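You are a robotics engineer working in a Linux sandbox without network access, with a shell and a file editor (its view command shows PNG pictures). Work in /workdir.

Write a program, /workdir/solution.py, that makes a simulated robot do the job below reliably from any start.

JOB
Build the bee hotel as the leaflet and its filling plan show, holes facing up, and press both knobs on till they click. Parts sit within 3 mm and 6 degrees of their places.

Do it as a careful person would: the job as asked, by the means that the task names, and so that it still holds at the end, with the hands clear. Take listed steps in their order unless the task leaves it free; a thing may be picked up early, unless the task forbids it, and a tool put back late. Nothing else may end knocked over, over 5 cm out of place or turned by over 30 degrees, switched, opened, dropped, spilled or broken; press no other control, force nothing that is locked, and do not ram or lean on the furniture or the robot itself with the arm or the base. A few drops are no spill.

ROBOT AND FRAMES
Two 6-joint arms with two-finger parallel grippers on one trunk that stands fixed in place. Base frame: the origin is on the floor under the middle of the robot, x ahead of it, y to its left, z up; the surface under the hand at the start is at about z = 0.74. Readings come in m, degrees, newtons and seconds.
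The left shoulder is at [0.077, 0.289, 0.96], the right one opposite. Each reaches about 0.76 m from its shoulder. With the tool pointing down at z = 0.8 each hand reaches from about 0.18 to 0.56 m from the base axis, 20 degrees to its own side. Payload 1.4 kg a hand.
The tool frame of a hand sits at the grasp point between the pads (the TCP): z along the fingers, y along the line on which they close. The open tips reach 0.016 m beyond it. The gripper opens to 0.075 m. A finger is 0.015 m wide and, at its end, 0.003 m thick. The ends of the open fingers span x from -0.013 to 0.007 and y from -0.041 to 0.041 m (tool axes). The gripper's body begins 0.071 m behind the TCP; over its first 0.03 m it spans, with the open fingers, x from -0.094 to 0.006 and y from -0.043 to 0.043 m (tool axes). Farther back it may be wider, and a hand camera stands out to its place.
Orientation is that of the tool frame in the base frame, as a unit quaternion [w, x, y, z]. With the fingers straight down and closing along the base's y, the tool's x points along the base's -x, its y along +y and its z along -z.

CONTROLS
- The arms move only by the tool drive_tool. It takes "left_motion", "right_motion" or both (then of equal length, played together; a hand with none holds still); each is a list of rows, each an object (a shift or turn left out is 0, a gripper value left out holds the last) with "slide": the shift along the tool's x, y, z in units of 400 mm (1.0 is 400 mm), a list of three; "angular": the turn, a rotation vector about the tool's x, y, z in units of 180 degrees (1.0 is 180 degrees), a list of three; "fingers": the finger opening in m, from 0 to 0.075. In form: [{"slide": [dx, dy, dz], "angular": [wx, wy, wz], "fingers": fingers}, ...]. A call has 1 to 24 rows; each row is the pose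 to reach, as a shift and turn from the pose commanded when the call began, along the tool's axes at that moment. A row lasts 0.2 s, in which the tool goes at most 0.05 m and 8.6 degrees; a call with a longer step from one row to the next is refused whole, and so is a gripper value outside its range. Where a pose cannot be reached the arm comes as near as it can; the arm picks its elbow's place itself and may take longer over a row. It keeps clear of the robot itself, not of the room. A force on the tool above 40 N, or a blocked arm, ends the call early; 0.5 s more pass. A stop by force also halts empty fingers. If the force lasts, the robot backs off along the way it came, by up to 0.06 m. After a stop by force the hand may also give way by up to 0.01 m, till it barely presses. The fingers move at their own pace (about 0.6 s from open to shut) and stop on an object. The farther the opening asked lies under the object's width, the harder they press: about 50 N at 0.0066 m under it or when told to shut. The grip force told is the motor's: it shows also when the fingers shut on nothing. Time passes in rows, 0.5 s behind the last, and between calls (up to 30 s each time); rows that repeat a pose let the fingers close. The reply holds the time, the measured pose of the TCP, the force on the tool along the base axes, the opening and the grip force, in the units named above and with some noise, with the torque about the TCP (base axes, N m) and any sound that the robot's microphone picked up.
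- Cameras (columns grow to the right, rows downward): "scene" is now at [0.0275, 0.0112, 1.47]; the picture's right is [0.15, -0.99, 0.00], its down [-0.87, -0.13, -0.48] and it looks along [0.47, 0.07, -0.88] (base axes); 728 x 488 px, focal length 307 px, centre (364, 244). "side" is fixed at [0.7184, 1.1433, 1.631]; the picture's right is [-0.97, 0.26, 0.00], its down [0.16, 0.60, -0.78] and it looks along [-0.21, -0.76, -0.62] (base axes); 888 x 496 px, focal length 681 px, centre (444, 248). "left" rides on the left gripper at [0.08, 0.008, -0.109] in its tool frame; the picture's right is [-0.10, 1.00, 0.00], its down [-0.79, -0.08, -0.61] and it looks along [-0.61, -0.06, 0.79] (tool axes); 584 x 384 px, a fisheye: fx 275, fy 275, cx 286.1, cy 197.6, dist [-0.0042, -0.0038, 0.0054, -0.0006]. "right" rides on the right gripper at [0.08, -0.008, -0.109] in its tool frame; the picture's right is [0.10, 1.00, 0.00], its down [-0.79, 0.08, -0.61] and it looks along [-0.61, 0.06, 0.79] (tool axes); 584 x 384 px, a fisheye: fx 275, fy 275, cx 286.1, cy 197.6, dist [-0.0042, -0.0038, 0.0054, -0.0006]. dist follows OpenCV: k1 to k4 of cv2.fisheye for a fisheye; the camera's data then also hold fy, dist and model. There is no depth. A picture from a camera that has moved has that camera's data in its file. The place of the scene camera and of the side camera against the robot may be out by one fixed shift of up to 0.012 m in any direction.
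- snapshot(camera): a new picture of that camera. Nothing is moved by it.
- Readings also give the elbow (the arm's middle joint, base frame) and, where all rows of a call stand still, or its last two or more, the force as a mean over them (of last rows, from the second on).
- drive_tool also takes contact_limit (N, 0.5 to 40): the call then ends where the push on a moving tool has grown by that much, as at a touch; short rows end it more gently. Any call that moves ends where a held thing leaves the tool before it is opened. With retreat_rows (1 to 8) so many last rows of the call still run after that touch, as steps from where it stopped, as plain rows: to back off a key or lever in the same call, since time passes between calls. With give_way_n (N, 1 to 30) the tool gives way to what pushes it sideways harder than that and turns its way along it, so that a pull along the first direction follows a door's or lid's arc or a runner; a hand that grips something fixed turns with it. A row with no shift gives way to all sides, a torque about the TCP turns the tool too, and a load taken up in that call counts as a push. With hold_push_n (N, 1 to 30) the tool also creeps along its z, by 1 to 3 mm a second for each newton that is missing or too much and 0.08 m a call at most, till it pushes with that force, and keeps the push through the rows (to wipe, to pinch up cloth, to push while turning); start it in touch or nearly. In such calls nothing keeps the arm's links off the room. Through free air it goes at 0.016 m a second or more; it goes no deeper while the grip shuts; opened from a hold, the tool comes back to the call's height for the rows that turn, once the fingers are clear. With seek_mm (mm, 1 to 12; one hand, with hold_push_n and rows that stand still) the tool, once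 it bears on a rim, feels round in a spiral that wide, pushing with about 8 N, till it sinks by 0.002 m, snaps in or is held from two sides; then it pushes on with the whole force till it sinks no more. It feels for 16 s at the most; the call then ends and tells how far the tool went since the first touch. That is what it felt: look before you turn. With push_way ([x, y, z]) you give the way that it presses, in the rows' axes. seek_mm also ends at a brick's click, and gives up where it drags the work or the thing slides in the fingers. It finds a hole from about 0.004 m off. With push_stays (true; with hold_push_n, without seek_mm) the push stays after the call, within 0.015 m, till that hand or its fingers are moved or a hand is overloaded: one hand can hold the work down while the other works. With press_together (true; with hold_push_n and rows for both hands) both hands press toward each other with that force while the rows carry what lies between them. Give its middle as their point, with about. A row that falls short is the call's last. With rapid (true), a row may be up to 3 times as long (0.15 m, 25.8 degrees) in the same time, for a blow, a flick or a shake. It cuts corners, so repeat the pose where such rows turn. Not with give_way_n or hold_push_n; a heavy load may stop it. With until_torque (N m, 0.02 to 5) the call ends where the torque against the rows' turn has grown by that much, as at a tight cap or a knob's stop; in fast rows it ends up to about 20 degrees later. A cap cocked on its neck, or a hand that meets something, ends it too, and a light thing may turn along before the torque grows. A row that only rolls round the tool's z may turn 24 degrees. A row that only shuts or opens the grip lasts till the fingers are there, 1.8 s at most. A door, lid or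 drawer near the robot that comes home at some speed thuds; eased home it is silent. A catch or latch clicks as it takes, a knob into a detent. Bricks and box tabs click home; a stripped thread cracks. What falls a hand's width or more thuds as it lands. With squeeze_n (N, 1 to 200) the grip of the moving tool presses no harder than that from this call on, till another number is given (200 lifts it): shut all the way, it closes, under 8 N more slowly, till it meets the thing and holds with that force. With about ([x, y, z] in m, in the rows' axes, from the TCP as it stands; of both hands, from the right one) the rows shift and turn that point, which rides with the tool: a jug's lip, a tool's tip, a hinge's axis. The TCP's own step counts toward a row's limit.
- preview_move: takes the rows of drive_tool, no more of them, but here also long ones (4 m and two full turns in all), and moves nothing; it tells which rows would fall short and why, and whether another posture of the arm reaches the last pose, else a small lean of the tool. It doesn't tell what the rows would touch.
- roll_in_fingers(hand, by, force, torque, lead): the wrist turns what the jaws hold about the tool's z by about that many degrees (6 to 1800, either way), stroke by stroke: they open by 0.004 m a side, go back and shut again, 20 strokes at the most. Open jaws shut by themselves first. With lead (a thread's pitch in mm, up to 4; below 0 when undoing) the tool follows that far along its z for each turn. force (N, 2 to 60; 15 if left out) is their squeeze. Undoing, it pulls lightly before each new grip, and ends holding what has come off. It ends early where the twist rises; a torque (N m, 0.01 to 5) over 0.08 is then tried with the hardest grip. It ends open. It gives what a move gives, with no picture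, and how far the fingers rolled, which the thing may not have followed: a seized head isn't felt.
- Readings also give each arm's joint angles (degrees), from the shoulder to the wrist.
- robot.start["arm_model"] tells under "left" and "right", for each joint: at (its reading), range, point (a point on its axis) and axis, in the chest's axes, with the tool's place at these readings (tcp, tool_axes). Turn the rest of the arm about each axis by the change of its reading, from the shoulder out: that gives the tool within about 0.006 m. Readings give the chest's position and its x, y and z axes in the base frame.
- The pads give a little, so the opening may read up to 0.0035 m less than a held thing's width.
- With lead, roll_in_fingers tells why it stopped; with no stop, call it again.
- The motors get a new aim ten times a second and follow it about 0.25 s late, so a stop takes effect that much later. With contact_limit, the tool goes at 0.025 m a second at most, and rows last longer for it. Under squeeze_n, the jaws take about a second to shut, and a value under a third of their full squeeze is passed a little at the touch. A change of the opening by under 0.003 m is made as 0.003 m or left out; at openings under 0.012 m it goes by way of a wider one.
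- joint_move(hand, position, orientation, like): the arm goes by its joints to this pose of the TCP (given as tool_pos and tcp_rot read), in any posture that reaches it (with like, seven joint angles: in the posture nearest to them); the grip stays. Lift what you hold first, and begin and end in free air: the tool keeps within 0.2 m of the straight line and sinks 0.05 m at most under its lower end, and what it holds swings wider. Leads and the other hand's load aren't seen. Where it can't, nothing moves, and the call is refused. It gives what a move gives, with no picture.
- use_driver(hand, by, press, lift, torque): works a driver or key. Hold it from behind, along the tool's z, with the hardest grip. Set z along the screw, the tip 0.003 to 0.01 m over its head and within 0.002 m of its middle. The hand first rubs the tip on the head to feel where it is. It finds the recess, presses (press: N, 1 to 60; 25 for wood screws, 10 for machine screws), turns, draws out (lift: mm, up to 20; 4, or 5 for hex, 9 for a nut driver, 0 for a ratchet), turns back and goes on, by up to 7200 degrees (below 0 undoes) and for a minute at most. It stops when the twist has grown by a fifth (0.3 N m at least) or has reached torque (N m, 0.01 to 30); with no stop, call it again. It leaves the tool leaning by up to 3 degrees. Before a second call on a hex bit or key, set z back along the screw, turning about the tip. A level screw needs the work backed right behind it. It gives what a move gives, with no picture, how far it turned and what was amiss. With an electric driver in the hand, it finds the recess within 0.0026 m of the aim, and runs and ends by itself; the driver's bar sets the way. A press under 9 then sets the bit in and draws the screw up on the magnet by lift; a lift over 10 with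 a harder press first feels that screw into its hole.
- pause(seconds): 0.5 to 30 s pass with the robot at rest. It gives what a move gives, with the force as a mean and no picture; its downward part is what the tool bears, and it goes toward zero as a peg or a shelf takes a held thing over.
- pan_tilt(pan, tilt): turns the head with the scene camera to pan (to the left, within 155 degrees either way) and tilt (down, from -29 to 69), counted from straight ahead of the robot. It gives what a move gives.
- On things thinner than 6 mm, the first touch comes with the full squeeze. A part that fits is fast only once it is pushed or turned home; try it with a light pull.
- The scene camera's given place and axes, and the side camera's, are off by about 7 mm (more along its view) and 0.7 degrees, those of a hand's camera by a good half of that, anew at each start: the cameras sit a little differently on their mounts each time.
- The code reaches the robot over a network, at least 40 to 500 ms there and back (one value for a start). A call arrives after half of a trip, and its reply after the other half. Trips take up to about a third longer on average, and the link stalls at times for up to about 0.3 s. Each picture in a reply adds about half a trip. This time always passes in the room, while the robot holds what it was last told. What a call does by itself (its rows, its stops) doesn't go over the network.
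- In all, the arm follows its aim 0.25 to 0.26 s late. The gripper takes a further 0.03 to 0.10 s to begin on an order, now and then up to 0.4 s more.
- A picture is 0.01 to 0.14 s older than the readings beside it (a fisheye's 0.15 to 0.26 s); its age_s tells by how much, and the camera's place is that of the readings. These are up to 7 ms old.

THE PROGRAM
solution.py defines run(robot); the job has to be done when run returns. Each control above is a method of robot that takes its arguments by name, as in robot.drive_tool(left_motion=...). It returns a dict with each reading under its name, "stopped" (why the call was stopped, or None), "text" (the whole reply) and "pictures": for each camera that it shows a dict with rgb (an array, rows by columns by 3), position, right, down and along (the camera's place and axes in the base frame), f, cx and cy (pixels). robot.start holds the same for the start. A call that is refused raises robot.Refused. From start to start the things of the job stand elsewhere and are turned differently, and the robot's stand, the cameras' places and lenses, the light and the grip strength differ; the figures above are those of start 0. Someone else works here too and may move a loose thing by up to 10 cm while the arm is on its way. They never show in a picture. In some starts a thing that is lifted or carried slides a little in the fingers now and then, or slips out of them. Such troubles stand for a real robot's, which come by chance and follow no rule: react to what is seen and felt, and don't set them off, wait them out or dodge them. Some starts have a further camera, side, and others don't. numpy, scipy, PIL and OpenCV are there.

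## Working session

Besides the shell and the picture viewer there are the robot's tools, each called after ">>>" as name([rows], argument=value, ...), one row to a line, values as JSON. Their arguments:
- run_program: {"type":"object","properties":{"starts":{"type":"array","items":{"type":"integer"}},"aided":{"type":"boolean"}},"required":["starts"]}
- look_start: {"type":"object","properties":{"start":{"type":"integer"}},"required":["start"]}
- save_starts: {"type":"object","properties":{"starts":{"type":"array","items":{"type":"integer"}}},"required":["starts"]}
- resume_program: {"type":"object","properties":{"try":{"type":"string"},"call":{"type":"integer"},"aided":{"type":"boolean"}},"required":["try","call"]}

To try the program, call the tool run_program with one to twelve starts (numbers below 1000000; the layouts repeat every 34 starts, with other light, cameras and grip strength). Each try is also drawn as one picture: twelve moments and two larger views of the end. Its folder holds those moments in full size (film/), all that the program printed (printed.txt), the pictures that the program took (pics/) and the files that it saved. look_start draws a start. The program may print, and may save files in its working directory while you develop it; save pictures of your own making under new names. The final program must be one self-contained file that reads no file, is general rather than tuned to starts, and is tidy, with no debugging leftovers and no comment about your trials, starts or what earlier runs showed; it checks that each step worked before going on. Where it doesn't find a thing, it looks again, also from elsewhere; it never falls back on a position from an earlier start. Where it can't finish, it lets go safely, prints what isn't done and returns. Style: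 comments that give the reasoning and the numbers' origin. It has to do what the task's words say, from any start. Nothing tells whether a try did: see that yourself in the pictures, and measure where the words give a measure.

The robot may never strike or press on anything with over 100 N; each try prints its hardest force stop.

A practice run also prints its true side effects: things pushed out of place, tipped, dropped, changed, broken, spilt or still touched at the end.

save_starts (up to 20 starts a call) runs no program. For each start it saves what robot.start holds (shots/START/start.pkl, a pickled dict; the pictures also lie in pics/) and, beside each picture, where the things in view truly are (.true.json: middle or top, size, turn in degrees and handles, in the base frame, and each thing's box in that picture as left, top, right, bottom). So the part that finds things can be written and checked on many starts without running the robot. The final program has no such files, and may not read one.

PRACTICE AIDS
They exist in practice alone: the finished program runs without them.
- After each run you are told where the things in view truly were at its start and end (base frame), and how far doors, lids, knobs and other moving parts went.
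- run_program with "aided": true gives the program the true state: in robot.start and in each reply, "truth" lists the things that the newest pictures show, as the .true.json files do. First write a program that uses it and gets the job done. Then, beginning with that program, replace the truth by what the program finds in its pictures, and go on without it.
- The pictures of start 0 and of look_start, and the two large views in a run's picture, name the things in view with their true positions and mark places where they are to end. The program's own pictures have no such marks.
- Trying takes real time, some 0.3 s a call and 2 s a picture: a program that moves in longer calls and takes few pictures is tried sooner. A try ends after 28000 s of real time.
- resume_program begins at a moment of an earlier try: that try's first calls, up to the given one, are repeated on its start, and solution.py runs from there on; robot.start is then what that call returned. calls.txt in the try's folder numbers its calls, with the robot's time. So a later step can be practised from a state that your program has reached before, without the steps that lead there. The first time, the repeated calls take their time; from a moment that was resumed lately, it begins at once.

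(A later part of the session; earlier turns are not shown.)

>>> run_program(starts=[1,3,6,9,12,14,17,20,23,26,29,32], aided=true)

```text
start 1: the program ran to its end; ended at 3011 s after 892 calls; force stops 0; side effects: none; picture: runs/028_start1/film.png
truly, at the start (base frame, m): long divider middle [0.269, -0.308, 0.776], turned -91.0 degrees; short divider middle [0.355, -0.309, 0.776], turned -91.0 degrees; long divider middle [0.312, -0.309, 0.776], turned -91.0 degrees; short divider middle [0.398, -0.31, 0.776], turned -91.0 degrees; drilled block middle [0.459, -0.395, 0.782], turned -94.0 degrees; clay block middle [0.528, 0.144, 0.782], turned -167.0 degrees; drilled block middle [0.284, -0.454, 0.782], turned 148.0 degrees; reed bundle middle [0.379, -0.441, 0.782], turned 81.0 degrees; drilled log middle [0.531, -0.228, 0.783], turned 73.0 degrees; reed bundle middle [0.527, -0.432, 0.782], turned 102.0 degrees; drilled log middle [0.563, 0.343, 0.783], turned -137.0 degrees; reed bundle middle [0.516, -0.302, 0.782], turned -76.0 degrees; drilled block middle [0.38, 0.48, 0.782], turned -143.0 degrees; bird guard middle [0.369, 0.217, 0.754], turned -90.0 degrees; red knob middle [0.51, 0.27, 0.751], turned 100.0 degrees; red knob middle [0.271, 0.4, 0.751], turned 170.0 degrees
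truly, at the end (base frame, m): long divider middle [0.439, -0.05, 0.778], turned -90.0 degrees; short divider middle [0.411, -0.02, 0.778], turned 0.0 degrees; long divider middle [0.381, -0.049, 0.778], turned -90.0 degrees; short divider middle [0.411, -0.08, 0.778], turned 179.0 degrees; drilled block middle [0.352, -0.109, 0.79], turned 0.0 degrees; clay block middle [0.353, -0.049, 0.79], turned 90.0 degrees; drilled block middle [0.468, -0.109, 0.79], turned 180.0 degrees; reed bundle middle [0.469, -0.051, 0.79], turned -53.0 degrees; drilled log middle [0.468, 0.009, 0.791], turned 172.0 degrees; reed bundle middle [0.411, -0.109, 0.79], turned 101.0 degrees; drilled log middle [0.409, -0.05, 0.79], turned -154.0 degrees; reed bundle middle [0.41, 0.009, 0.79], turned 35.0 degrees; drilled block middle [0.352, 0.008, 0.79], turned 90.0 degrees; bird guard middle [0.409, -0.05, 0.859], turned -90.0 degrees; red knob middle [0.41, -0.156, 0.869], turned 13.0 degrees; red knob middle [0.41, 0.056, 0.869], turned 37.0 degrees
short dividers: dropped on purpose short 1
short dividers: there is no room to take short 1 and set it down
logs: dropped on purpose log 2
logs: log 2 is not where it was
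reed bundles: dropped on purpose reeds 1
knobs: dropped on purpose knob 2
The bee hotel is built and both knobs have clicked.

start 3: the program ran to its end; ended at 2492 s after 791 calls; force stops 0; side effects: none; picture: runs/028_start3/film.png
truly, at the start (base frame, m): long divider middle [0.291, -0.481, 0.776], turned -63.0 degrees; short divider middle [0.368, -0.443, 0.776], turned -63.0 degrees; long divider middle [0.329, -0.462, 0.776], turned -63.0 degrees; short divider middle [0.406, -0.423, 0.776], turned -63.0 degrees; drilled block middle [0.505, -0.453, 0.782], turned 86.0 degrees; clay block middle [0.545, 0.116, 0.782], turned -106.0 degrees; drilled block middle [0.498, -0.375, 0.782], turned 8.0 degrees; reed bundle middle [0.51, -0.538, 0.782], turned -47.0 degrees; drilled log middle [0.569, -0.446, 0.783], turned -101.0 degrees; reed bundle middle [0.483, -0.622, 0.782], turned 69.0 degrees; drilled log middle [0.668, 0.112, 0.783], turned 1.0 degrees; reed bundle middle [0.259, -0.273, 0.782], turned -92.0 degrees; drilled block middle [0.693, 0.265, 0.782], turned -60.0 degrees; bird guard middle [0.351, 0.149, 0.754], turned 90.0 degrees; red knob middle [0.393, 0.335, 0.751], turned -169.0 degrees; red knob middle [0.305, 0.338, 0.751], turned -59.0 degrees
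truly, at the end (base frame, m): long divider middle [0.439, -0.15, 0.778], turned -90.0 degrees; short divider middle [0.409, -0.12, 0.778], turned 0.0 degrees; long divider middle [0.381, -0.15, 0.778], turned 90.0 degrees; short divider middle [0.411, -0.179, 0.778], turned 1.0 degrees; drilled block middle [0.467, -0.209, 0.79], turned -90.0 degrees; clay block middle [0.352, -0.151, 0.79], turned -179.0 degrees; drilled block middle [0.351, -0.092, 0.79], turned 0.0 degrees; reed bundle middle [0.41, -0.208, 0.79], turned 1.0 degrees; drilled log middle [0.409, -0.148, 0.79], turned -91.0 degrees; reed bundle middle [0.469, -0.15, 0.79], turned 167.0 degrees; drilled log middle [0.467, -0.093, 0.791], turned 7.0 degrees; reed bundle middle [0.41, -0.091, 0.79], turned -101.0 degrees; drilled block middle [0.352, -0.209, 0.79], turned -90.0 degrees; bird guard middle [0.41, -0.151, 0.859], turned 90.0 degrees; red knob middle [0.41, -0.044, 0.869], turned -168.0 degrees; red knob middle [0.41, -0.256, 0.869], turned 57.0 degrees
long dividers: dropped on purpose long 1
clay and drilled blocks: dropped on purpose block 2
bird guard: dropped on purpose guard
bird guard: the fingers missed guard
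bird guard: guard is not where it was
knobs: dropped on purpose knob 1
knobs: knob 1 does not go in
knobs: knob 1 is not where it was
The bee hotel is built and both knobs have clicked.

start 6: the program ran to its end; ended at 4942 s after 1285 calls; force stops 0; side effects: bh knob0 on the floor; picture: runs/028_start6/film.png
truly, at the start (base frame, m): long divider middle [0.235, -0.2, 0.776], turned -128.0 degrees; short divider middle [0.303, -0.253, 0.776], turned -128.0 degrees; long divider middle [0.269, -0.227, 0.776], turned -128.0 degrees; short divider middle [0.337, -0.279, 0.776], turned -128.0 degrees; drilled block middle [0.456, -0.164, 0.782], turned 32.0 degrees; clay block middle [0.449, 0.256, 0.782], turned -123.0 degrees; drilled block middle [0.436, -0.301, 0.782], turned -168.0 degrees; reed bundle middle [0.456, -0.427, 0.782], turned 179.0 degrees; drilled log middle [0.517, -0.282, 0.783], turned 161.0 degrees; reed bundle middle [0.388, -0.424, 0.782], turned -74.0 degrees; drilled log middle [0.465, 0.53, 0.783], turned 173.0 degrees; reed bundle middle [0.202, 0.041, 0.782], turned -9.0 degrees; drilled block middle [0.567, 0.497, 0.782], turned -50.0 degrees; bird guard middle [0.306, 0.319, 0.754], turned -93.0 degrees; red knob middle [0.323, 0.605, 0.751], turned 51.0 degrees; red knob middle [0.515, 0.255, 0.751], turned -104.0 degrees
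truly, at the end (base frame, m): long divider middle [0.331, 0.05, 0.778], turned -90.0 degrees; short divider middle [0.36, 0.079, 0.778], turned -180.0 degrees; long divider middle [0.389, 0.05, 0.778], turned -90.0 degrees; short divider middle [0.36, 0.021, 0.778], turned -179.0 degrees; drilled block middle [0.302, -0.009, 0.79], turned 90.0 degrees; clay block middle [0.301, 0.05, 0.79], turned -180.0 degrees; drilled block middle [0.303, 0.107, 0.79], turned -90.0 degrees; reed bundle middle [0.359, 0.108, 0.79], turned -132.0 degrees; drilled log middle [0.361, 0.05, 0.79], turned 178.0 degrees; reed bundle middle [0.359, -0.009, 0.79], turned -97.0 degrees; drilled log middle [0.417, 0.109, 0.791], turned 49.0 degrees; reed bundle middle [0.417, 0.05, 0.79], turned -49.0 degrees; drilled block middle [0.417, -0.009, 0.79], turned -90.0 degrees; bird guard middle [0.36, 0.049, 0.859], turned 90.0 degrees; red knob middle [0.454, 1.157, 0.011], turned -15.0 degrees; red knob middle [0.36, 0.156, 0.869], turned -113.0 degrees
long dividers: dropped on purpose long 2
clay and drilled blocks: dropped on purpose block 1
bird guard: dropped on purpose guard
knobs: dropped on purpose knob 2
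knobs: the right arm's move was cut short (out of reach)
knobs: the right arm's move was cut short (out of reach)
knobs: no part for this step is in sight
knobs: the right arm's move was cut short (out of reach)
knobs: no part for this step is in sight
knobs: knob 2 is not where it was
knobs: no part for this step is in sight
knobs: no part for this step is in sight
knobs: no part for this step is in sight
knobs: no part for this step is in sight
knobs: no part for this step is in sight
knobs: no part for this step is in sight
knobs: no part for this step is in sight
knobs: no part for this step is in sight
knobs: no part for this step is in sight
knobs: no part for this step is in sight
knobs: no part for this step is in sight
knobs: no part for this step is in sight
knobs: no part for this step is in sight
knobs: knob 2 is not where it was
Not done: knobs

start 9: the program ran to its end; ended at 1839 s after 353 calls; force stops 0; side effects: bh long0 is still touched; picture: runs/028_start9/film.png
truly, at the start (base frame, m): long divider middle [0.205, -0.397, 0.776], turned -75.0 degrees; short divider middle [0.289, -0.375, 0.776], turned -75.0 degrees; long divider middle [0.247, -0.386, 0.776], turned -75.0 degrees; short divider middle [0.33, -0.364, 0.776], turned -75.0 degrees; drilled block middle [0.543, -0.38, 0.782], turned -99.0 degrees; clay block middle [0.212, -0.133, 0.782], turned -55.0 degrees; drilled block middle [0.396, -0.536, 0.782], turned -123.0 degrees; reed bundle middle [0.319, -0.561, 0.782], turned -144.0 degrees; drilled log middle [0.189, -0.239, 0.783], turned 77.0 degrees; reed bundle middle [0.44, -0.412, 0.782], turned -162.0 degrees; drilled log middle [0.439, 0.083, 0.783], turned 41.0 degrees; reed bundle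 middle [0.421, -0.299, 0.782], turned -99.0 degrees; drilled block middle [0.53, 0.276, 0.782], turned -20.0 degrees; bird guard middle [0.268, 0.201, 0.754], turned -97.0 degrees; red knob middle [0.521, 0.112, 0.751], turned 69.0 degrees; red knob middle [0.37, 0.371, 0.751], turned -168.0 degrees
truly, at the end (base frame, m): long divider middle [0.194, -0.405, 0.772], turned -88.0 degrees; short divider middle [0.288, -0.629, 0.77], turned -53.0 degrees; long divider middle [0.389, -0.1, 0.778], turned 90.0 degrees; short divider middle [0.33, -0.364, 0.776], turned -75.0 degrees; drilled block middle [0.543, -0.38, 0.782], turned -99.0 degrees; clay block middle [0.212, -0.133, 0.782], turned -55.0 degrees; drilled block middle [0.396, -0.536, 0.782], turned -123.0 degrees; reed bundle middle [0.319, -0.561, 0.782], turned -144.0 degrees; drilled log middle [0.189, -0.239, 0.783], turned 77.0 degrees; reed bundle middle [0.44, -0.412, 0.782], turned -162.0 degrees; drilled log middle [0.439, 0.083, 0.783], turned 41.0 degrees; reed bundle middle [0.421, -0.299, 0.782], turned -99.0 degrees; drilled block middle [0.476, 0.177, 0.782], turned -17.0 degrees; bird guard middle [0.268, 0.201, 0.754], turned -97.0 degrees; red knob middle [0.521, 0.112, 0.751], turned 69.0 degrees; red knob middle [0.37, 0.371, 0.751], turned -168.0 degrees
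long dividers: dropped on purpose long 1
long dividers: there is no room to take long 1 and set it down
long dividers: long 1 is not where it was
long dividers: there is no room to take long 1 and set it down
long dividers: there is no room to take long 1 and set it down
long dividers: long 1 is not where it was
long dividers: long 1 is not where it was
long dividers: the right arm's move was cut short (out of reach)
long dividers: long 1 is not where it was
long dividers: long 1 is not where it was
long dividers: long 1 is not where it was
long dividers: there is no room to take long 1 and set it down
long dividers: long 1 is not where it was
long dividers: long 1 is not where it was
long dividers: the right arm's move was cut short (out of reach)
long dividers: the right arm's move was cut short (out of reach)
long dividers: the right arm's move was cut short (out of reach)
long dividers: the right arm's move was cut short (out of reach)
long dividers: the right arm's move was cut short (out of reach)
the right arm's move was cut short (out of reach)
the right arm's move was cut short (out of reach)
the right arm's move was cut short (out of reach)
Not done: long dividers, short dividers, clay and drilled blocks, logs, reed bundles, bird guard, knobs

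start 12: the program ran to its end; ended at 2960 s after 982 calls; force stops 0; side effects: none; picture: runs/028_start12/film.png
truly, at the start (base frame, m): long divider middle [0.232, -0.237, 0.776], turned -86.0 degrees; short divider middle [0.318, -0.231, 0.776], turned -86.0 degrees; long divider middle [0.275, -0.234, 0.776], turned -86.0 degrees; short divider middle [0.361, -0.229, 0.776], turned -86.0 degrees; drilled block middle [0.583, -0.419, 0.782], turned 26.0 degrees; clay block middle [0.499, 0.218, 0.782], turned 61.0 degrees; drilled block middle [0.292, -0.462, 0.782], turned -2.0 degrees; reed bundle middle [0.59, -0.199, 0.782], turned -53.0 degrees; drilled log middle [0.363, -0.484, 0.783], turned 123.0 degrees; reed bundle middle [0.586, -0.311, 0.782], turned 96.0 degrees; drilled log middle [0.529, 0.329, 0.783], turned 102.0 degrees; reed bundle middle [0.416, -0.364, 0.782], turned -141.0 degrees; drilled block middle [0.687, 0.408, 0.782], turned -39.0 degrees; bird guard middle [0.317, 0.287, 0.754], turned -99.0 degrees; red knob middle [0.52, 0.434, 0.751], turned 156.0 degrees; red knob middle [0.576, 0.239, 0.751], turned -148.0 degrees
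truly, at the end (base frame, m): long divider middle [0.439, 0.0, 0.778], turned -90.0 degrees; short divider middle [0.41, -0.029, 0.778], turned -180.0 degrees; long divider middle [0.381, -0.001, 0.778], turned -90.0 degrees; short divider middle [0.41, 0.029, 0.778], turned -179.0 degrees; drilled block middle [0.353, 0.059, 0.79], turned 0.0 degrees; clay block middle [0.351, -0.001, 0.79], turned 0.0 degrees; drilled block middle [0.467, -0.058, 0.79], turned 0.0 degrees; reed bundle middle [0.411, 0.059, 0.79], turned -33.0 degrees; drilled log middle [0.41, 0.0, 0.79], turned -180.0 degrees; reed bundle middle [0.411, -0.058, 0.79], turned 126.0 degrees; drilled log middle [0.467, 0.059, 0.791], turned 5.0 degrees; reed bundle middle [0.469, 0.0, 0.79], turned 68.0 degrees; drilled block middle [0.353, -0.058, 0.79], turned 180.0 degrees; bird guard middle [0.41, 0.001, 0.859], turned 90.0 degrees; red knob middle [0.41, 0.106, 0.869], turned 130.0 degrees; red knob middle [0.41, -0.106, 0.869], turned -123.0 degrees
short dividers: dropped on purpose short 1
short dividers: short 1 is not where it was
short dividers: there is no room to take short 1 and set it down
clay and drilled blocks: dropped on purpose block 3
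clay and drilled blocks: there is no room to take block 3 and set it down
clay and drilled blocks: something keeps the hand from block 3
clay and drilled blocks: there is no room to take block 3 and set it down
clay and drilled blocks: there is no room to take block 3 and set it down
clay and drilled blocks: block 3 is not where it was
reed bundles: dropped on purpose reeds 1
knobs: dropped on purpose knob 2
The bee hotel is built and both knobs have clicked.

start 14: the program ran to its end; ended at 2308 s after 738 calls; force stops 0; side effects: none; picture: runs/028_start14/film.png
truly, at the start (base frame, m): long divider middle [0.294, -0.431, 0.776], turned -78.0 degrees; short divider middle [0.378, -0.414, 0.776], turned -78.0 degrees; long divider middle [0.336, -0.422, 0.776], turned -78.0 degrees; short divider middle [0.42, -0.405, 0.776], turned -78.0 degrees; drilled block middle [0.408, -0.541, 0.782], turned 140.0 degrees; clay block middle [0.532, 0.079, 0.782], turned -111.0 degrees; drilled block middle [0.625, -0.584, 0.782], turned 22.0 degrees; reed bundle middle [0.574, -0.393, 0.782], turned -65.0 degrees; drilled log middle [0.321, -0.089, 0.783], turned 100.0 degrees; reed bundle middle [0.531, -0.282, 0.782], turned -58.0 degrees; drilled log middle [0.632, 0.227, 0.783], turned -101.0 degrees; reed bundle middle [0.614, -0.303, 0.782], turned -76.0 degrees; drilled block middle [0.556, 0.259, 0.782], turned 96.0 degrees; bird guard middle [0.375, 0.186, 0.754], turned 77.0 degrees; red knob middle [0.373, 0.392, 0.751], turned -30.0 degrees; red knob middle [0.542, 0.16, 0.751], turned 154.0 degrees
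truly, at the end (base frame, m): long divider middle [0.488, -0.1, 0.778], turned -90.0 degrees; short divider middle [0.46, -0.071, 0.778], turned 0.0 degrees; long divider middle [0.431, -0.1, 0.778], turned 90.0 degrees; short divider middle [0.46, -0.129, 0.778], turned 0.0 degrees; drilled block middle [0.401, -0.159, 0.79], turned -90.0 degrees; clay block middle [0.403, -0.099, 0.79], turned 180.0 degrees; drilled block middle [0.517, -0.156, 0.79], turned 91.0 degrees; reed bundle middle [0.517, -0.1, 0.79], turned 1.0 degrees; drilled log middle [0.458, -0.099, 0.79], turned 103.0 degrees; reed bundle middle [0.46, -0.159, 0.79], turned -89.0 degrees; drilled log middle [0.516, -0.042, 0.791], turned -47.0 degrees; reed bundle middle [0.46, -0.042, 0.79], turned -77.0 degrees; drilled block middle [0.403, -0.041, 0.79], turned 90.0 degrees; bird guard middle [0.46, -0.1, 0.859], turned 90.0 degrees; red knob middle [0.46, 0.006, 0.869], turned -153.0 degrees; red knob middle [0.46, -0.206, 0.869], turned -137.0 degrees
long dividers: dropped on purpose long 1
clay and drilled blocks: there is no room to take block 1 and set it down
logs: dropped on purpose log 1
reed bundles: dropped on purpose reeds 1
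reed bundles: reeds 3 does not seem to be seated
knobs: dropped on purpose knob 2
The bee hotel is built and both knobs have clicked.

start 17: the program ran to its end; ended at 2675 s after 849 calls; force stops 0; side effects: none; picture: runs/028_start17/film.png
truly, at the start (base frame, m): long divider middle [0.262, -0.362, 0.776], turned -98.0 degrees; short divider middle [0.347, -0.374, 0.776], turned -98.0 degrees; long divider middle [0.304, -0.368, 0.776], turned -98.0 degrees; short divider middle [0.389, -0.38, 0.776], turned -98.0 degrees; drilled block middle [0.444, -0.508, 0.782], turned -112.0 degrees; clay block middle [0.53, 0.082, 0.782], turned 66.0 degrees; drilled block middle [0.488, -0.363, 0.782], turned -75.0 degrees; reed bundle middle [0.5, -0.441, 0.782], turned -91.0 degrees; drilled log middle [0.463, -0.279, 0.783], turned -81.0 degrees; reed bundle middle [0.545, -0.269, 0.782], turned -11.0 degrees; drilled log middle [0.514, 0.176, 0.783], turned 118.0 degrees; reed bundle middle [0.264, -0.542, 0.782], turned 168.0 degrees; drilled block middle [0.65, 0.243, 0.782], turned -28.0 degrees; bird guard middle [0.356, 0.197, 0.754], turned -102.0 degrees; red knob middle [0.585, 0.433, 0.751], turned -113.0 degrees; red knob middle [0.311, 0.465, 0.751], turned -40.0 degrees
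truly, at the end (base frame, m): long divider middle [0.439, -0.099, 0.778], turned -90.0 degrees; short divider middle [0.41, -0.07, 0.778], turned 0.0 degrees; long divider middle [0.38, -0.099, 0.778], turned 90.0 degrees; short divider middle [0.41, -0.129, 0.778], turned 0.0 degrees; drilled block middle [0.468, -0.158, 0.79], turned -90.0 degrees; clay block middle [0.352, -0.101, 0.79], turned 0.0 degrees; drilled block middle [0.351, -0.041, 0.79], turned 0.0 degrees; reed bundle middle [0.468, -0.102, 0.79], turned -5.0 degrees; drilled log middle [0.408, -0.097, 0.79], turned -78.0 degrees; reed bundle middle [0.409, -0.159, 0.79], turned -13.0 degrees; drilled log middle [0.466, -0.041, 0.791], turned 112.0 degrees; reed bundle middle [0.409, -0.041, 0.79], turned -34.0 degrees; drilled block middle [0.352, -0.157, 0.79], turned 90.0 degrees; bird guard middle [0.41, -0.101, 0.859], turned -90.0 degrees; red knob middle [0.41, 0.006, 0.869], turned -179.0 degrees; red knob middle [0.41, -0.206, 0.869], turned -139.0 degrees
long dividers: dropped on purpose long 1
long dividers: long 1 does not go in
clay and drilled blocks: dropped on purpose block 2
reed bundles: dropped on purpose reeds 1
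knobs: dropped on purpose knob 1
knobs: knob 2 is not where it was
knobs: knob 2 is not where it was
The bee hotel is built and both knobs have clicked.

start 20: the program ran to its end; ended at 5311 s after 882 calls; force stops 0; side effects: none; picture: runs/028_start20/film.png
truly, at the start (base frame, m): long divider middle [0.303, -0.25, 0.776], turned -102.0 degrees; short divider middle [0.387, -0.268, 0.776], turned -102.0 degrees; long divider middle [0.345, -0.259, 0.776], turned -102.0 degrees; short divider middle [0.429, -0.276, 0.776], turned -102.0 degrees; drilled block middle [0.551, -0.381, 0.782], turned -71.0 degrees; clay block middle [0.567, 0.22, 0.782], turned -22.0 degrees; drilled block middle [0.559, -0.229, 0.782], turned -100.0 degrees; reed bundle middle [0.528, -0.304, 0.782], turned -66.0 degrees; drilled log middle [0.402, -0.44, 0.783], turned -59.0 degrees; reed bundle middle [0.497, -0.516, 0.782], turned 27.0 degrees; drilled log middle [0.555, 0.392, 0.783], turned -177.0 degrees; reed bundle middle [0.551, -0.159, 0.782], turned -160.0 degrees; drilled block middle [0.595, 0.502, 0.782], turned -35.0 degrees; bird guard middle [0.421, 0.264, 0.754], turned -89.0 degrees; red knob middle [0.402, 0.455, 0.751], turned 95.0 degrees; red knob middle [0.287, 0.089, 0.751], turned -129.0 degrees
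truly, at the end (base frame, m): long divider middle [0.491, -0.001, 0.778], turned 91.0 degrees; short divider middle [0.462, 0.028, 0.778], turned -180.0 degrees; long divider middle [0.433, -0.001, 0.778], turned -89.0 degrees; short divider middle [0.463, -0.031, 0.778], turned -179.0 degrees; drilled block middle [0.404, -0.06, 0.79], turned 1.0 degrees; clay block middle [0.404, -0.001, 0.79], turned -89.0 degrees; drilled block middle [0.609, -0.147, 0.762], turned 117.0 degrees; reed bundle middle [0.528, -0.304, 0.782], turned -66.0 degrees; drilled log middle [0.402, -0.44, 0.783], turned -59.0 degrees; reed bundle middle [0.497, -0.516, 0.782], turned 27.0 degrees; drilled log middle [0.555, 0.392, 0.783], turned -177.0 degrees; reed bundle middle [0.551, -0.163, 0.782], turned -158.0 degrees; drilled block middle [0.403, 0.057, 0.79], turned -179.0 degrees; bird guard middle [0.421, 0.264, 0.754], turned -89.0 degrees; red knob middle [0.402, 0.455, 0.751], turned 95.0 degrees; red knob middle [0.287, 0.089, 0.751], turned -129.0 degrees
long dividers: dropped on purpose long 1
clay and drilled blocks: dropped on purpose block 2
clay and drilled blocks: there is no room to take block 2 and set it down
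clay and drilled blocks: there is no room to take block 2 and set it down
clay and drilled blocks: there is no room to take block 2 and set it down
clay and drilled blocks: something keeps the hand from block 2
clay and drilled blocks: there is no room to take block 2 and set it down
clay and drilled blocks: there is no room to take block 2 and set it down
clay and drilled blocks: there is no room to take block 2 and set it down
clay and drilled blocks: there is no room to take block 1 and set it down
clay and drilled blocks: no part for this step is in sight
clay and drilled blocks: no part for this step is in sight
clay and drilled blocks: block 1 is not where it was
clay and drilled blocks: block 1 is not where it was
clay and drilled blocks: there is no room to take block 1 and set it down
clay and drilled blocks: there is no room to take block 1 and set it down
clay and drilled blocks: there is no room to take block 1 and set it down
clay and drilled blocks: block 1 is not where it was
clay and drilled blocks: block 1 is not where it was
clay and drilled blocks: block 1 is not where it was
clay and drilled blocks: block 1 is not where it was
clay and drilled blocks: no part for this step is in sight
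clay and drilled blocks: block 1 is not where it was
clay and drilled blocks: block 1 is not where it was
clay and drilled blocks: no part for this step is in sight
clay and drilled blocks: block 1 is not where it was
clay and drilled blocks: block 1 is not where it was
Not done: clay and drilled blocks, logs, reed bundles, bird guard, knobs

start 23: the program ran to its end; ended at 1548 s after 454 calls; force stops 0; side effects: none; picture: runs/028_start23/film.png
truly, at the start (base frame, m): long divider middle [0.317, -0.386, 0.776], turned -97.0 degrees; short divider middle [0.403, -0.397, 0.776], turned -97.0 degrees; long divider middle [0.36, -0.391, 0.776], turned -97.0 degrees; short divider middle [0.445, -0.402, 0.776], turned -97.0 degrees; drilled block middle [0.51, -0.407, 0.782], turned -90.0 degrees; clay block middle [0.605, 0.205, 0.782], turned 11.0 degrees; drilled block middle [0.432, -0.258, 0.782], turned -99.0 degrees; reed bundle middle [0.543, -0.531, 0.782], turned 127.0 degrees; drilled log middle [0.316, -0.238, 0.783], turned 138.0 degrees; reed bundle middle [0.619, -0.441, 0.782], turned 20.0 degrees; drilled log middle [0.521, 0.32, 0.783], turned -4.0 degrees; reed bundle middle [0.442, -0.573, 0.782], turned -119.0 degrees; drilled block middle [0.729, 0.263, 0.782], turned 31.0 degrees; bird guard middle [0.368, 0.184, 0.754], turned -85.0 degrees; red knob middle [0.446, 0.365, 0.751], turned -92.0 degrees; red knob middle [0.697, 0.137, 0.751], turned 14.0 degrees
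truly, at the end (base frame, m): long divider middle [0.489, -0.1, 0.778], turned 90.0 degrees; short divider middle [0.421, -0.652, 0.746], turned 135.0 degrees; long divider middle [0.431, -0.099, 0.778], turned 89.0 degrees; short divider middle [0.444, -0.401, 0.776], turned -97.0 degrees; drilled block middle [0.51, -0.407, 0.782], turned -90.0 degrees; clay block middle [0.605, 0.205, 0.782], turned 11.0 degrees; drilled block middle [0.432, -0.258, 0.782], turned -99.0 degrees; reed bundle middle [0.543, -0.531, 0.782], turned 127.0 degrees; drilled log middle [0.316, -0.238, 0.783], turned 138.0 degrees; reed bundle middle [0.619, -0.441, 0.782], turned 20.0 degrees; drilled log middle [0.521, 0.32, 0.783], turned -4.0 degrees; reed bundle middle [0.442, -0.573, 0.782], turned -119.0 degrees; drilled block middle [0.729, 0.263, 0.782], turned 31.0 degrees; bird guard middle [0.368, 0.184, 0.754], turned -85.0 degrees; red knob middle [0.446, 0.365, 0.751], turned -92.0 degrees; red knob middle [0.697, 0.137, 0.751], turned 14.0 degrees
short dividers: dropped on purpose short 1
short dividers: there is no room to take short 1 and set it down
short dividers: there is no room to take short 1 and set it down
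short dividers: there is no room to take short 1 and set it down
short dividers: there is no room to take short 1 and set it down
short dividers: there is no room to take short 1 and set it down
short dividers: there is no room to take short 1 and set it down
short dividers: there is no room to take short 1 and set it down
short dividers: there is no room to take short 1 and set it down
Not done: short dividers, clay and drilled blocks, logs, reed bundles, bird guard, knobs

start 26: the program ran to its end; ended at 2214 s after 657 calls; force stops 0; side effects: none; picture: runs/028_start26/film.png
truly, at the start (base frame, m): long divider middle [0.233, -0.279, 0.776], turned -91.0 degrees; short divider middle [0.319, -0.28, 0.776], turned -91.0 degrees; long divider middle [0.276, -0.28, 0.776], turned -91.0 degrees; short divider middle [0.362, -0.281, 0.776], turned -91.0 degrees; drilled block middle [0.442, -0.331, 0.782], turned -23.0 degrees; clay block middle [0.459, 0.279, 0.782], turned -177.0 degrees; drilled block middle [0.484, -0.249, 0.782], turned -165.0 degrees; reed bundle middle [0.547, -0.327, 0.782], turned 2.0 degrees; drilled log middle [0.268, -0.098, 0.783], turned -12.0 degrees; reed bundle middle [0.518, -0.403, 0.782], turned -95.0 degrees; drilled log middle [0.557, 0.593, 0.783], turned -28.0 degrees; reed bundle middle [0.575, -0.151, 0.782], turned 109.0 degrees; drilled block middle [0.361, 0.373, 0.782], turned 139.0 degrees; bird guard middle [0.319, 0.55, 0.754], turned -97.0 degrees; red knob middle [0.534, 0.397, 0.751], turned 33.0 degrees; red knob middle [0.649, 0.385, 0.751], turned 175.0 degrees
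truly, at the end (base frame, m): long divider middle [0.439, 0.051, 0.778], turned 90.0 degrees; short divider middle [0.411, 0.079, 0.778], turned -180.0 degrees; long divider middle [0.381, 0.051, 0.778], turned 90.0 degrees; short divider middle [0.411, 0.021, 0.778], turned 0.0 degrees; drilled block middle [0.352, -0.009, 0.79], turned 90.0 degrees; clay block middle [0.351, 0.049, 0.79], turned 90.0 degrees; drilled block middle [0.351, 0.108, 0.79], turned 90.0 degrees; reed bundle middle [0.467, 0.051, 0.79], turned 49.0 degrees; drilled log middle [0.466, 0.107, 0.791], turned 54.0 degrees; reed bundle middle [0.41, -0.009, 0.79], turned -56.0 degrees; drilled log middle [0.409, 0.049, 0.79], turned -63.0 degrees; reed bundle middle [0.411, 0.108, 0.79], turned -147.0 degrees; drilled block middle [0.468, -0.008, 0.79], turned 90.0 degrees; bird guard middle [0.41, 0.05, 0.859], turned 90.0 degrees; red knob middle [0.41, 0.156, 0.869], turned -50.0 degrees; red knob middle [0.41, -0.056, 0.869], turned 64.0 degrees
short dividers: dropped on purpose short 2
clay and drilled blocks: the left arm's move was cut short (stopped in row 6 (left hand): the held thing left the tool)
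clay and drilled blocks: dropped on purpose block 2
bird guard: dropped on purpose guard
knobs: dropped on purpose knob 1
The bee hotel is built and both knobs have clicked.

start 29: the program ran to its end; ended at 4459 s after 1198 calls; force stops 0; side effects: bh knob0 on the floor; picture: runs/028_start29/film.png
truly, at the start (base frame, m): long divider middle [0.31, -0.432, 0.776], turned -70.0 degrees; short divider middle [0.391, -0.403, 0.776], turned -70.0 degrees; long divider middle [0.35, -0.417, 0.776], turned -70.0 degrees; short divider middle [0.431, -0.388, 0.776], turned -70.0 degrees; drilled block middle [0.583, -0.463, 0.782], turned -91.0 degrees; clay block middle [0.563, 0.094, 0.782], turned 74.0 degrees; drilled block middle [0.432, -0.567, 0.782], turned 104.0 degrees; reed bundle middle [0.648, -0.348, 0.782], turned 97.0 degrees; drilled log middle [0.568, -0.546, 0.783], turned 21.0 degrees; reed bundle middle [0.544, -0.373, 0.782], turned 176.0 degrees; drilled log middle [0.49, 0.396, 0.783], turned -135.0 degrees; reed bundle middle [0.51, -0.269, 0.782], turned 11.0 degrees; drilled block middle [0.586, 0.252, 0.782], turned 97.0 degrees; bird guard middle [0.414, 0.161, 0.754], turned -88.0 degrees; red knob middle [0.286, 0.356, 0.751], turned 28.0 degrees; red knob middle [0.592, 0.189, 0.751], turned -100.0 degrees
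truly, at the end (base frame, m): long divider middle [0.488, -0.1, 0.778], turned 90.0 degrees; short divider middle [0.46, -0.071, 0.778], turned 0.0 degrees; long divider middle [0.43, -0.099, 0.778], turned -90.0 degrees; short divider middle [0.46, -0.13, 0.778], turned -1.0 degrees; drilled block middle [0.518, -0.159, 0.79], turned -91.0 degrees; clay block middle [0.402, -0.099, 0.79], turned 0.0 degrees; drilled block middle [0.402, -0.158, 0.79], turned -91.0 degrees; reed bundle middle [0.46, -0.159, 0.79], turned 96.0 degrees; drilled log middle [0.46, -0.101, 0.79], turned 165.0 degrees; reed bundle middle [0.517, -0.099, 0.79], turned 146.0 degrees; drilled log middle [0.516, -0.041, 0.791], turned 154.0 degrees; reed bundle middle [0.459, -0.041, 0.79], turned -65.0 degrees; drilled block middle [0.402, -0.041, 0.79], turned 0.0 degrees; bird guard middle [0.46, -0.101, 0.859], turned -90.0 degrees; red knob middle [-0.481, -0.227, 0.012], turned -97.0 degrees; red knob middle [0.46, 0.006, 0.869], turned 135.0 degrees
long dividers: dropped on purpose long 2
long dividers: the right arm's move was cut short (stopped in row 10 (right hand): the held thing left the tool)
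clay and drilled blocks: clay is not where it was
logs: dropped on purpose log 2
reed bundles: dropped on purpose reeds 1
knobs: dropped on purpose knob 1
knobs: knob 1 is not where it was
knobs: the right arm's move was cut short (out of reach)
knobs: knob 1 is not where it was
knobs: knob 1 is not where it was
knobs: knob 1 is not where it was
knobs: knob 1 is not where it was
knobs: the right arm's move was cut short (out of reach)
knobs: no part for this step is in sight
knobs: the right arm's move was cut short (out of reach)
knobs: knob 1 is not where it was
knobs: knob 1 is not where it was
knobs: knob 1 is not where it was
knobs: the right arm's move was cut short (out of reach)
knobs: no part for this step is in sight
knobs: no part for this step is in sight
knobs: no part for this step is in sight
knobs: no part for this step is in sight
knobs: no part for this step is in sight
knobs: no part for this step is in sight
knobs: no part for this step is in sight
Not done: knobs

start 32: the program ran to its end; ended at 1967 s after 328 calls; force stops 0; side effects: none; picture: runs/028_start32/film.png
truly, at the start (base frame, m): long divider middle [0.248, -0.297, 0.776], turned -103.0 degrees; short divider middle [0.332, -0.317, 0.776], turned -103.0 degrees; long divider middle [0.29, -0.307, 0.776], turned -103.0 degrees; short divider middle [0.374, -0.327, 0.776], turned -103.0 degrees; drilled block middle [0.542, -0.518, 0.782], turned -178.0 degrees; clay block middle [0.576, 0.172, 0.782], turned 176.0 degrees; drilled block middle [0.484, -0.393, 0.782], turned 148.0 degrees; reed bundle middle [0.472, -0.214, 0.782], turned -40.0 degrees; drilled log middle [0.268, -0.058, 0.783], turned 136.0 degrees; reed bundle middle [0.398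, -0.502, 0.782], turned 14.0 degrees; drilled log middle [0.58, 0.31, 0.783], turned 4.0 degrees; reed bundle middle [0.476, -0.296, 0.782], turned -13.0 degrees; drilled block middle [0.505, 0.334, 0.782], turned -88.0 degrees; bird guard middle [0.339, 0.224, 0.754], turned -111.0 degrees; red knob middle [0.313, 0.488, 0.751], turned -140.0 degrees; red knob middle [0.348, 0.426, 0.751], turned -2.0 degrees
truly, at the end (base frame, m): long divider middle [0.56, -0.195, 0.789], turned -178.0 degrees; short divider middle [0.387, -0.575, 0.77], turned 138.0 degrees; long divider middle [0.381, -0.05, 0.778], turned -90.0 degrees; short divider middle [0.374, -0.327, 0.776], turned -103.0 degrees; drilled block middle [0.542, -0.518, 0.782], turned -178.0 degrees; clay block middle [0.576, 0.172, 0.782], turned 176.0 degrees; drilled block middle [0.484, -0.393, 0.782], turned 148.0 degrees; reed bundle middle [0.469, -0.213, 0.782], turned -38.0 degrees; drilled log middle [0.268, -0.058, 0.783], turned 136.0 degrees; reed bundle middle [0.398, -0.502, 0.782], turned 14.0 degrees; drilled log middle [0.58, 0.31, 0.783], turned 4.0 degrees; reed bundle middle [0.476, -0.296, 0.782], turned -13.0 degrees; drilled block middle [0.505, 0.334, 0.782], turned -88.0 degrees; bird guard middle [0.339, 0.224, 0.754], turned -111.0 degrees; red knob middle [0.313, 0.488, 0.751], turned -140.0 degrees; red knob middle [0.348, 0.426, 0.751], turned -2.0 degrees
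long dividers: dropped on purpose long 1
long dividers: something keeps the hand from long 1
long dividers: long 1 is not where it was
long dividers: there is no room to take long 1 and set it down
long dividers: there is no room to take long 1 and set it down
long dividers: there is no room to take long 1 and set it down
long dividers: there is no room to take long 1 and set it down
long dividers: there is no room to take long 1 and set it down
long dividers: there is no room to take long 1 and set it down
long dividers: there is no room to take long 1 and set it down
long dividers: there is no room to take long 1 and set it down
long dividers: there is no room to take long 1 and set it down
long dividers: there is no room to take long 1 and set it down
long dividers: there is no room to take long 1 and set it down
long dividers: there is no room to take long 1 and set it down
long dividers: there is no room to take long 1 and set it down
long dividers: there is no room to take long 1 and set it down
long dividers: there is no room to take long 1 and set it down
long dividers: there is no room to take long 1 and set it down
Not done: long dividers, short dividers, clay and drilled blocks, logs, reed bundles, bird guard, knobs
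```

```bash
cd /workdir; export OMP_NUM_THREADS=1; python3 dev/drops.py 28 "[9,20,23,32]" 2600; python3 dev/drops.py 28 "[6,29]" 900 | grep knob
```

```text
== 9 c56 long 1 low: p14r:0.86 Fx91 t96 e4 (T z28 t90) p15r:0.78 Fx57 t84 e5 [lo1 h1 -48°/18 -23,8 lie1] !there is no room to ta; p17r:0.86 Fx62 t95 e10 p18r:0.84 Fx60 t91 e12 [lo1 h1 -22°/18 -4,4 lie0] p19r:0.83 p20r:0.40 !is not where it was; p22r:0.85 Fx60 t90 e10 p23r:0.83 Fx70 t94 e9 [lo1 h1 -32°/18 -26,-25 lie1] !there is no room to ta; p25r:0.96 [lo1 h1 15°/9 -40,14 lie1] !there is no room to ta; p27r:0.84 Fx62 t97 e11 p28r:0.82 Fx59 t98 e11 [lo1 h1 -32°/18 -5,-2 lie0] p29r:0.81 p30r:0.56* !is not where it was; p32r:0.85 Fx64 t86 e15 p33r:0.83 Fx58 t94 e15 [lo1 h1 -22°/18 -7,3 lie0] p34r:0.82 p35r:0.37 !is not where it was; p37r:0.85 Fx60 t92 e19 p38r:0.82 Fx65 t96 e18 [lo1 h1 -32°/18 -7,-2 lie0] p39r:0.88 p40r:0.74 !R (out of reach); [lo1 h1 0°/18 -8,6 lie0] p42r:0.53 !is not where it was; p44r:0.78 Fx50 t91 e24 p45r:0.80 Fx58 t94 e24 [lo1 h1 -22°/18 -7,3 lie0] p46r:0.73 p47r:0.36 !is not where it was; p49r:0.85 Fx85 t98 e27 p50r:0.95 [bl2 h0 15°/9 14,14 lie1] p52l:0.32 G43 placed [lo1 h0 -32°/18 13,13 lie1] p57l:0.57* !is not where it was; p59r:0.65 Fx24 t153 e43 p60r:0.79 Fx44 t85 e30 p61r:0.72 Fx39 t102 e27 p62r:0.47 Ff-13 t90 e35 p64l:0.94 [lo1 h1 15°/9 -39,14 lie1] !there is no room to ta; p66r:0.52 Ff-1 t180 e19 p67r:0.70 Fx17 t76 e26 p68r:0.71 Fx39 t102 e26 p69r:0.37 Ff-12 t90 e35 [lo1 h1 5°/9 14,14 H] p73r:0.32* !is not where it was; p75r:0.72 Ff14 t90 e58 p76r:0.50 Ff12 t90 e45 p77r:0.43 Ff2 t180 e42 p78r:0.59 Ff-8 t0 e65 [lo1 h1 5°/9 12,14 H] p82r:0.27 !is not where it was; p84r:0.83 Fx56 t116 e76 p85r:0.51 Ff-7 t90 e46 p86r:0.71 Fx23 t94 e32 p87r:0.75 Fx40 t105 e31 [sh1 h1 15°/9 14,14 lie1] p88r:0.50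 p89r:0.71 G11 placed [lo1 h1 -40°/18 -0,-0 lie0] p94r:0.70* p95r:0.82 G43 !R (out of reach); !R (out of reach); !R (out of reach); !R (out of reach); !R (out of reach);
== 20 c60 long 1 low: p14r:0.75 Fx42 t90 e3 (T z28 t90) p15r:0.81 Fx47 t92 e3 p16r:0.83 Fx53 t89 e5 [lo1 h1 22°/18 11,13 lie0] p17r:0.79 p18r:0.80 G43 p19r:0.73 p20r:0.80 p21r:0.72 placed [lo1 h1 22°/18 13,13 lie0] p23r:0.85 p24r:0.88 G43 p25r:0.85 p26r:0.89 p27r:0.77 placed [lo1 h1 40°/18 13,9 lie1] p29r:0.85 p30r:0.85 G43 p31r:0.95 p32r:0.97 p33r:0.99 placed [lo1 h1 24°/9 12,1 H] p35r:0.87 p36r:0.81 G11 p37r:0.63 p38r:0.69 p39r:0.98 placed [sh2 h1 15°/9 14,9 H]
== 20 c267 block 2 low: p62r:0.88 Ff43 t90 e6 (T z22 t90) p63r:1.00 Ff37 t90 e2 p64r:0.92 Ff51 t90 e4 E-68/15 [bl2 h1 48°/18 -23,-23 lie0] !there is no room to ta; p66r:1.00 [bl2 h0 48°/18 -27,14 lie1] !there is no room to ta; p68r:1.00 [bl2 h0 0°/36 -30,10 lie0] !there is no room to ta; p70r:1.00 Fx37 t90 e4 p71r:0.87 Ff38 t90 e2 p72r:0.87 Ff34 t90 e2 p73r:0.96 Ff48 t90 e3 E-68/16 [bl2 h1 0°/36 -8,10 lie0] p74r:0.88 p75r:0.86 E-45/16 !something keeps the ha; p77r:0.71 Ff29 t90 e10 p78r:0.96 [bl2 h0 -48°/18 -34,14 lie1] !there is no room to ta; p80r:0.92 [bl2 h0 -48°/36 -32,12 lie1] !there is no room to ta; p82r:0.98 Ff39 t90 e4 p83r:0.91 [bl2 h0 -40°/36 -33,12 lie1] !there is no room to ta; p85r:0.86 Ff38 t90 e5 p86r:0.95 Ff37 t90 e3 p87r:0.90 [bl2 h0 -48°/18 -4,14 lie1] p88l:0.97 E62/83 G43 p90l:0.76 p91l:0.83 p92l:0.91 placed [bl2 h0 15°/9 14,14 H] p101l:0.91 E84/111 p102l:0.94 E79/134 G43 p103l:0.79 p104l:0.80 p105l:0.86 placed [bl1 h1 15°/9 -40,14 lie1]
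== 23 c91 short 1 low: p20r:0.87 Fx53 t44 e4 (T z42 t36) p21r:0.86 Fx51 t43 e5 [sh1 h1 -22°/18 11,10 lie0] p22r:0.89 p23r:0.87 G43 p24r:0.88 p25r:0.88 p26r:0.95 placed [sh1 h1 32°/18 14,14 lie0] p28r:0.88 p29r:0.95 G43 p30r:0.83 p31r:0.75 p32r:0.89 placed [sh1 h1 22°/18 13,13 lie0] p34r:0.86 p35r:0.91* G43 p36r:0.78 p37r:0.73 p38r:0.86 placed [sh1 h1 40°/18 13,13 lie0] p40r:0.99 p41r:0.93 G43 p42r:0.80 p43r:0.78 p44r:0.98 placed [sh1 h1 0°/18 12,12 lie0] p46r:0.93 p47r:0.86 G43 p48r:0.87 p49r:0.85 p50r:0.97 placed [sh1 h1 32°/18 12,14 lie0] p52r:0.99 p53r:0.98 G43 p54r:0.80 p55r:0.73 p56r:1.00 placed [sh1 h1 22°/18 11,13 lie0] p58r:1.00 p59r:0.97* G43 p60r:0.83 p61r:0.75 p62r:0.94 placed [sh1 h1 40°/18 11,13 lie0] p64r:0.97 p65r:0.92 G43 p66r:0.78 p67r:0.78 p68r:0.98 placed [sh1 h1 0°/18 10,12 lie0] p70r:0.94 p71r:0.88* G43 p72r:0.84 p73r:0.74 p74r:0.95 placed [sh1 h1 32°/18 10,10 lie0] p76r:0.98 p77r:0.91 G43 p78r:0.79 p79r:0.78 p80r:0.96 placed [sh1 h1 0°/18 8,12 lie0] p82r:0.94 p83r:0.90 G43 p84r:0.88 p85r:0.72 p86r:0.97 placed [sh1 h1 32°/18 3,-24 lie1] !there is no room to ta; p89r:0.88 Fx76 t90 e4 (T z6 t90) p90r:0.90 Fx79 t90 e3 [sh1 h1 32°/18 3,-24 lie1] !there is no room to ta; p92r:0.92 Fx83 t90 e4 p93r:0.91 Ff85 t90 e3 [sh1 h1 0°/18 6,12 lie0] p94r:0.93 p95r:0.87 G43 p96r:0.85 p97r:0.71 p98r:0.95 placed [sh1 h1 32°/18 4,-24 lie1] !there is no room to ta; p101r:0.92 Ff84 t90 e4 p102r:0.96 Ff87 t90 e4 [sh1 h1 32°/18 3,-24 lie1] !there is no room to ta; p104r:0.97 Ff65 t90 e7 p105r:0.93 Ff76 t90 e3 [sh1 h1 0°/18 4,-28 lie1] !there is no room to ta; p107r:0.94 Ff88 t90 e4 p108r:0.98 Ff91 t90 e3 [sh1 h1 -32°/18 -28,-29 lie1] !there is no room to ta; p110r:0.95 Ff61 t90 e6 p111r:0.93 Ff85 t90 e3 [sh1 h1 40°/18 -1,-30 lie1] !there is no room to ta; p113r:0.93 Fx87 t90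 e4 p114r:0.95 Ff89 t90 e3 [sh1 h1 0°/18 4,12 lie0] p115r:0.94 p116r:0.86 G43 p117r:0.86 p118r:0.80 p119r:0.97 placed [sh1 h1 32°/18 5,-23 lie1] !there is no room to ta;
== 32 c74 long 1 low: p16r:0.90 Fx89 t92 e21 (T z28 t90) p17r:0.89 Fx70 t79 e20 [sh1 h1 15°/9 14,14 lie1] p18r:0.69 G11 placed [lo1 h1 -22°/18 4,13 lie0] p24r:0.82 p25r:0.83* !something keeps the ha; p27r:0.50 Ff0 t90 e27 p28r:0.89 Fx57 t93 e19 [lo1 h1 0°/18 12,2 lie0] p29r:0.67 p30r:0.76 G43 p31r:0.66 p32r:0.19 p33r:0.36 placed [lo1 h1 40°/18 4,12 lie1] p35r:0.29* !is not where it was; p37r:0.96 Fx82 t90 e18 (T z49 t90) p38r:0.87 Fx73 t89 e16 [lo1 h1 15°/10 -32,13 lie1] !there is no room to ta; p40r:0.97 Fx83 t91 e19 p41r:0.87 Fx74 t90 e16 [lo1 h1 15°/10 -36,13 lie1] !there is no room to ta; p43r:0.85 Fx58 t90 e16 p44r:0.99 Fx71 t90 e19 [lo1 h1 -40°/18 -44,-40 lie1] !there is no room to ta; p46r:0.94 Fx79 t89 e22 p47r:0.80 Fx55 t90 e19 [lo1 h1 15°/10 -34,13 lie1] !there is no room to ta; p49r:0.87 Fx62 t90 e18 p50r:0.87 Fx63 t90 e21 [lo1 h1 -40°/18 -44,-40 lie1] !there is no room to ta; p52r:0.90 Fx67 t89 e19 p53r:0.79 Fx58 t90 e21 [lo1 h1 -40°/18 -44,-40 lie1] !there is no room to ta; p55r:0.83 Fx55 t89 e19 p56r:0.94 Fx69 t90 e22 [lo1 h1 -40°/18 -44,-40 lie1] !there is no room to ta; p58r:0.78 Fx47 t90 e21 p59r:0.87 Fx53 t90 e19 [lo1 h1 -40°/18 -43,-40 lie1] !there is no room to ta; p61r:0.83 Fx54 t89 e20 p62r:0.75 Fx49 t91 e23 p63r:0.88 Fx55 t89 e20 [lo1 h1 -40°/18 -43,-40 lie1] !there is no room to ta; p65r:0.77 Fx44 t90 e23 p66r:0.85 Fx50 t89 e21 p67r:0.82 Fx51 t91 e23 [lo1 h1 15°/9 -40,14 lie1] !there is no room to ta; p69r:0.75 Fx41 t90 e23 p70r:0.83 Fx48 t90 e21 p71r:0.87 Fx52 t90 e23 [lo1 h1 15°/9 -40,14 lie1] !there is no room to ta; p73r:0.75 Fx42 t91 e23 p74r:0.89 Fx58 t89 e20 [lo1 h1 15°/10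 -38,13 lie1] !there is no room to ta; p76r:0.96 Fx78 t90 e22 p77r:0.87 Fx70 t90 e20 [lo1 h1 15°/10 -32,13 lie1] !there is no room to ta; p79r:0.91 Fx68 t89 e21 p80r:0.98 Fx77 t90 e22 [lo1 h0 40°/18 -41,-38 lie1] !there is no room to ta; p82r:0.94 Fx80 t90 e22 p83r:0.84 Fx67 t90 e21 [lo1 h1 15°/10 -32,13 lie1] !there is no room to ta; p85r:0.78 Fx45 t90 e20 p86r:0.93 [lo1 h1 15°/9 -40,14 lie1] !there is no room to ta;
== 6 c718 knob 2 low: p169r:0.00 Ff0 t90 e535 (T z129 t0) p170r:0.00 Ff0 t90 e448 !R (out of reach); p172r:0.00 Ff0 t90 e588 !R (out of reach); p174l:0.89 Fx39 t56 e467 p175l:0.00 Ff0 t90 e539 p176l:0.00 Ff0 t90 e534 p177l:0.00 Fx0 t90 e377 !no part for this step ; p185r:0.00 Ff0 t90 e582 !R (out of reach); p187l:0.00 Ff0 t90 e536 p188l:0.00 Ff0 t90 e236 p189l:0.00 Ff0 t90 e232 p190l:0.00 Ff0 t90 e394 !no part for this step ; p198r:1.00 [kn2 h0 24°/9 14,14 H] p199l:0.12 !is not where it was; p201l:0.00 Ff0 t90 e392 p202l:0.00 Ff0 t90 e395 p203l:0.00 Ff0 t90 e455 p204l:0.00 Fx0 t90 e255 !no part for this step ; p212l:0.00 Ff0 t90 e704 p213l:0.00 Ff0 t90 e706 p214l:0.00 Ff0 t90 e406 p215l:0.00 Ff0 t90 e719 !no part for this step ; p223l:0.00 Ff0 t90 e535 p224l:0.00 Ff0 t90 e381 p225l:0.00 Ff0 t90 e260 p226l:0.00 Ff0 t90 e399 !no part for this step ; p234l:0.00 Ff0 t90 e261 p235l:0.00 Ff0 t
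== 29 c692 knob 1 low: p161l:0.92 Fx41 t145 e304 (T z129 t0) p162l:0.00 Fx0 t90 e352 p163l:0.00 Ff0 t90 e326 p164l:0.37 Fx-6 t90 e402 p169r:1.00 [kn1 h0 24°/9 14,14 lie1] p170l:0.15 !is not where it was; p172r:0.64 Fx14 t31 e359 p173r:0.00 Ff0 t90 e268 !R (out of reach); p175r:0.92 [kn1 h0 32°/9 13,13 lie1] p176l:0.25 !is not where it was; p178r:1.00 [kn1 h0 5°/9 14,14 lie1] p179l:0.00 !is not where it was; p181l:0.00 Ff0 t90 e385 p182l:0.00 Fx0 t90 e447 p183l:0.00 Ff0 t90 e266 p184l:0.70 Ff14 t90 e420 p190r:1.00 [kn1 h0 40°/9 12,12 lie1] p191l:0.35 !is not where it was; p193l:0.98 Fx23 t133 e143 p194l:0.00 Ff0 t90 e424 p195l:0.61 Ff4 t90 e514 p196l:0.69 Ff7 t90 e522 p202r:1.00 [kn1 h0 32°/9 11,13 lie1] p203l:0.47 !is not where it was; p205r:0.00 Fx0 t90 e495 p206r:0.00 Fx0 t87 e90 !R (out of reach); p208l:0.00 Ff0 t90 e495 p209l:0.90 Ff11 t90 e369 p210l:0.66 Ff11 t90 e355 p211l:0.00 Ff8
```

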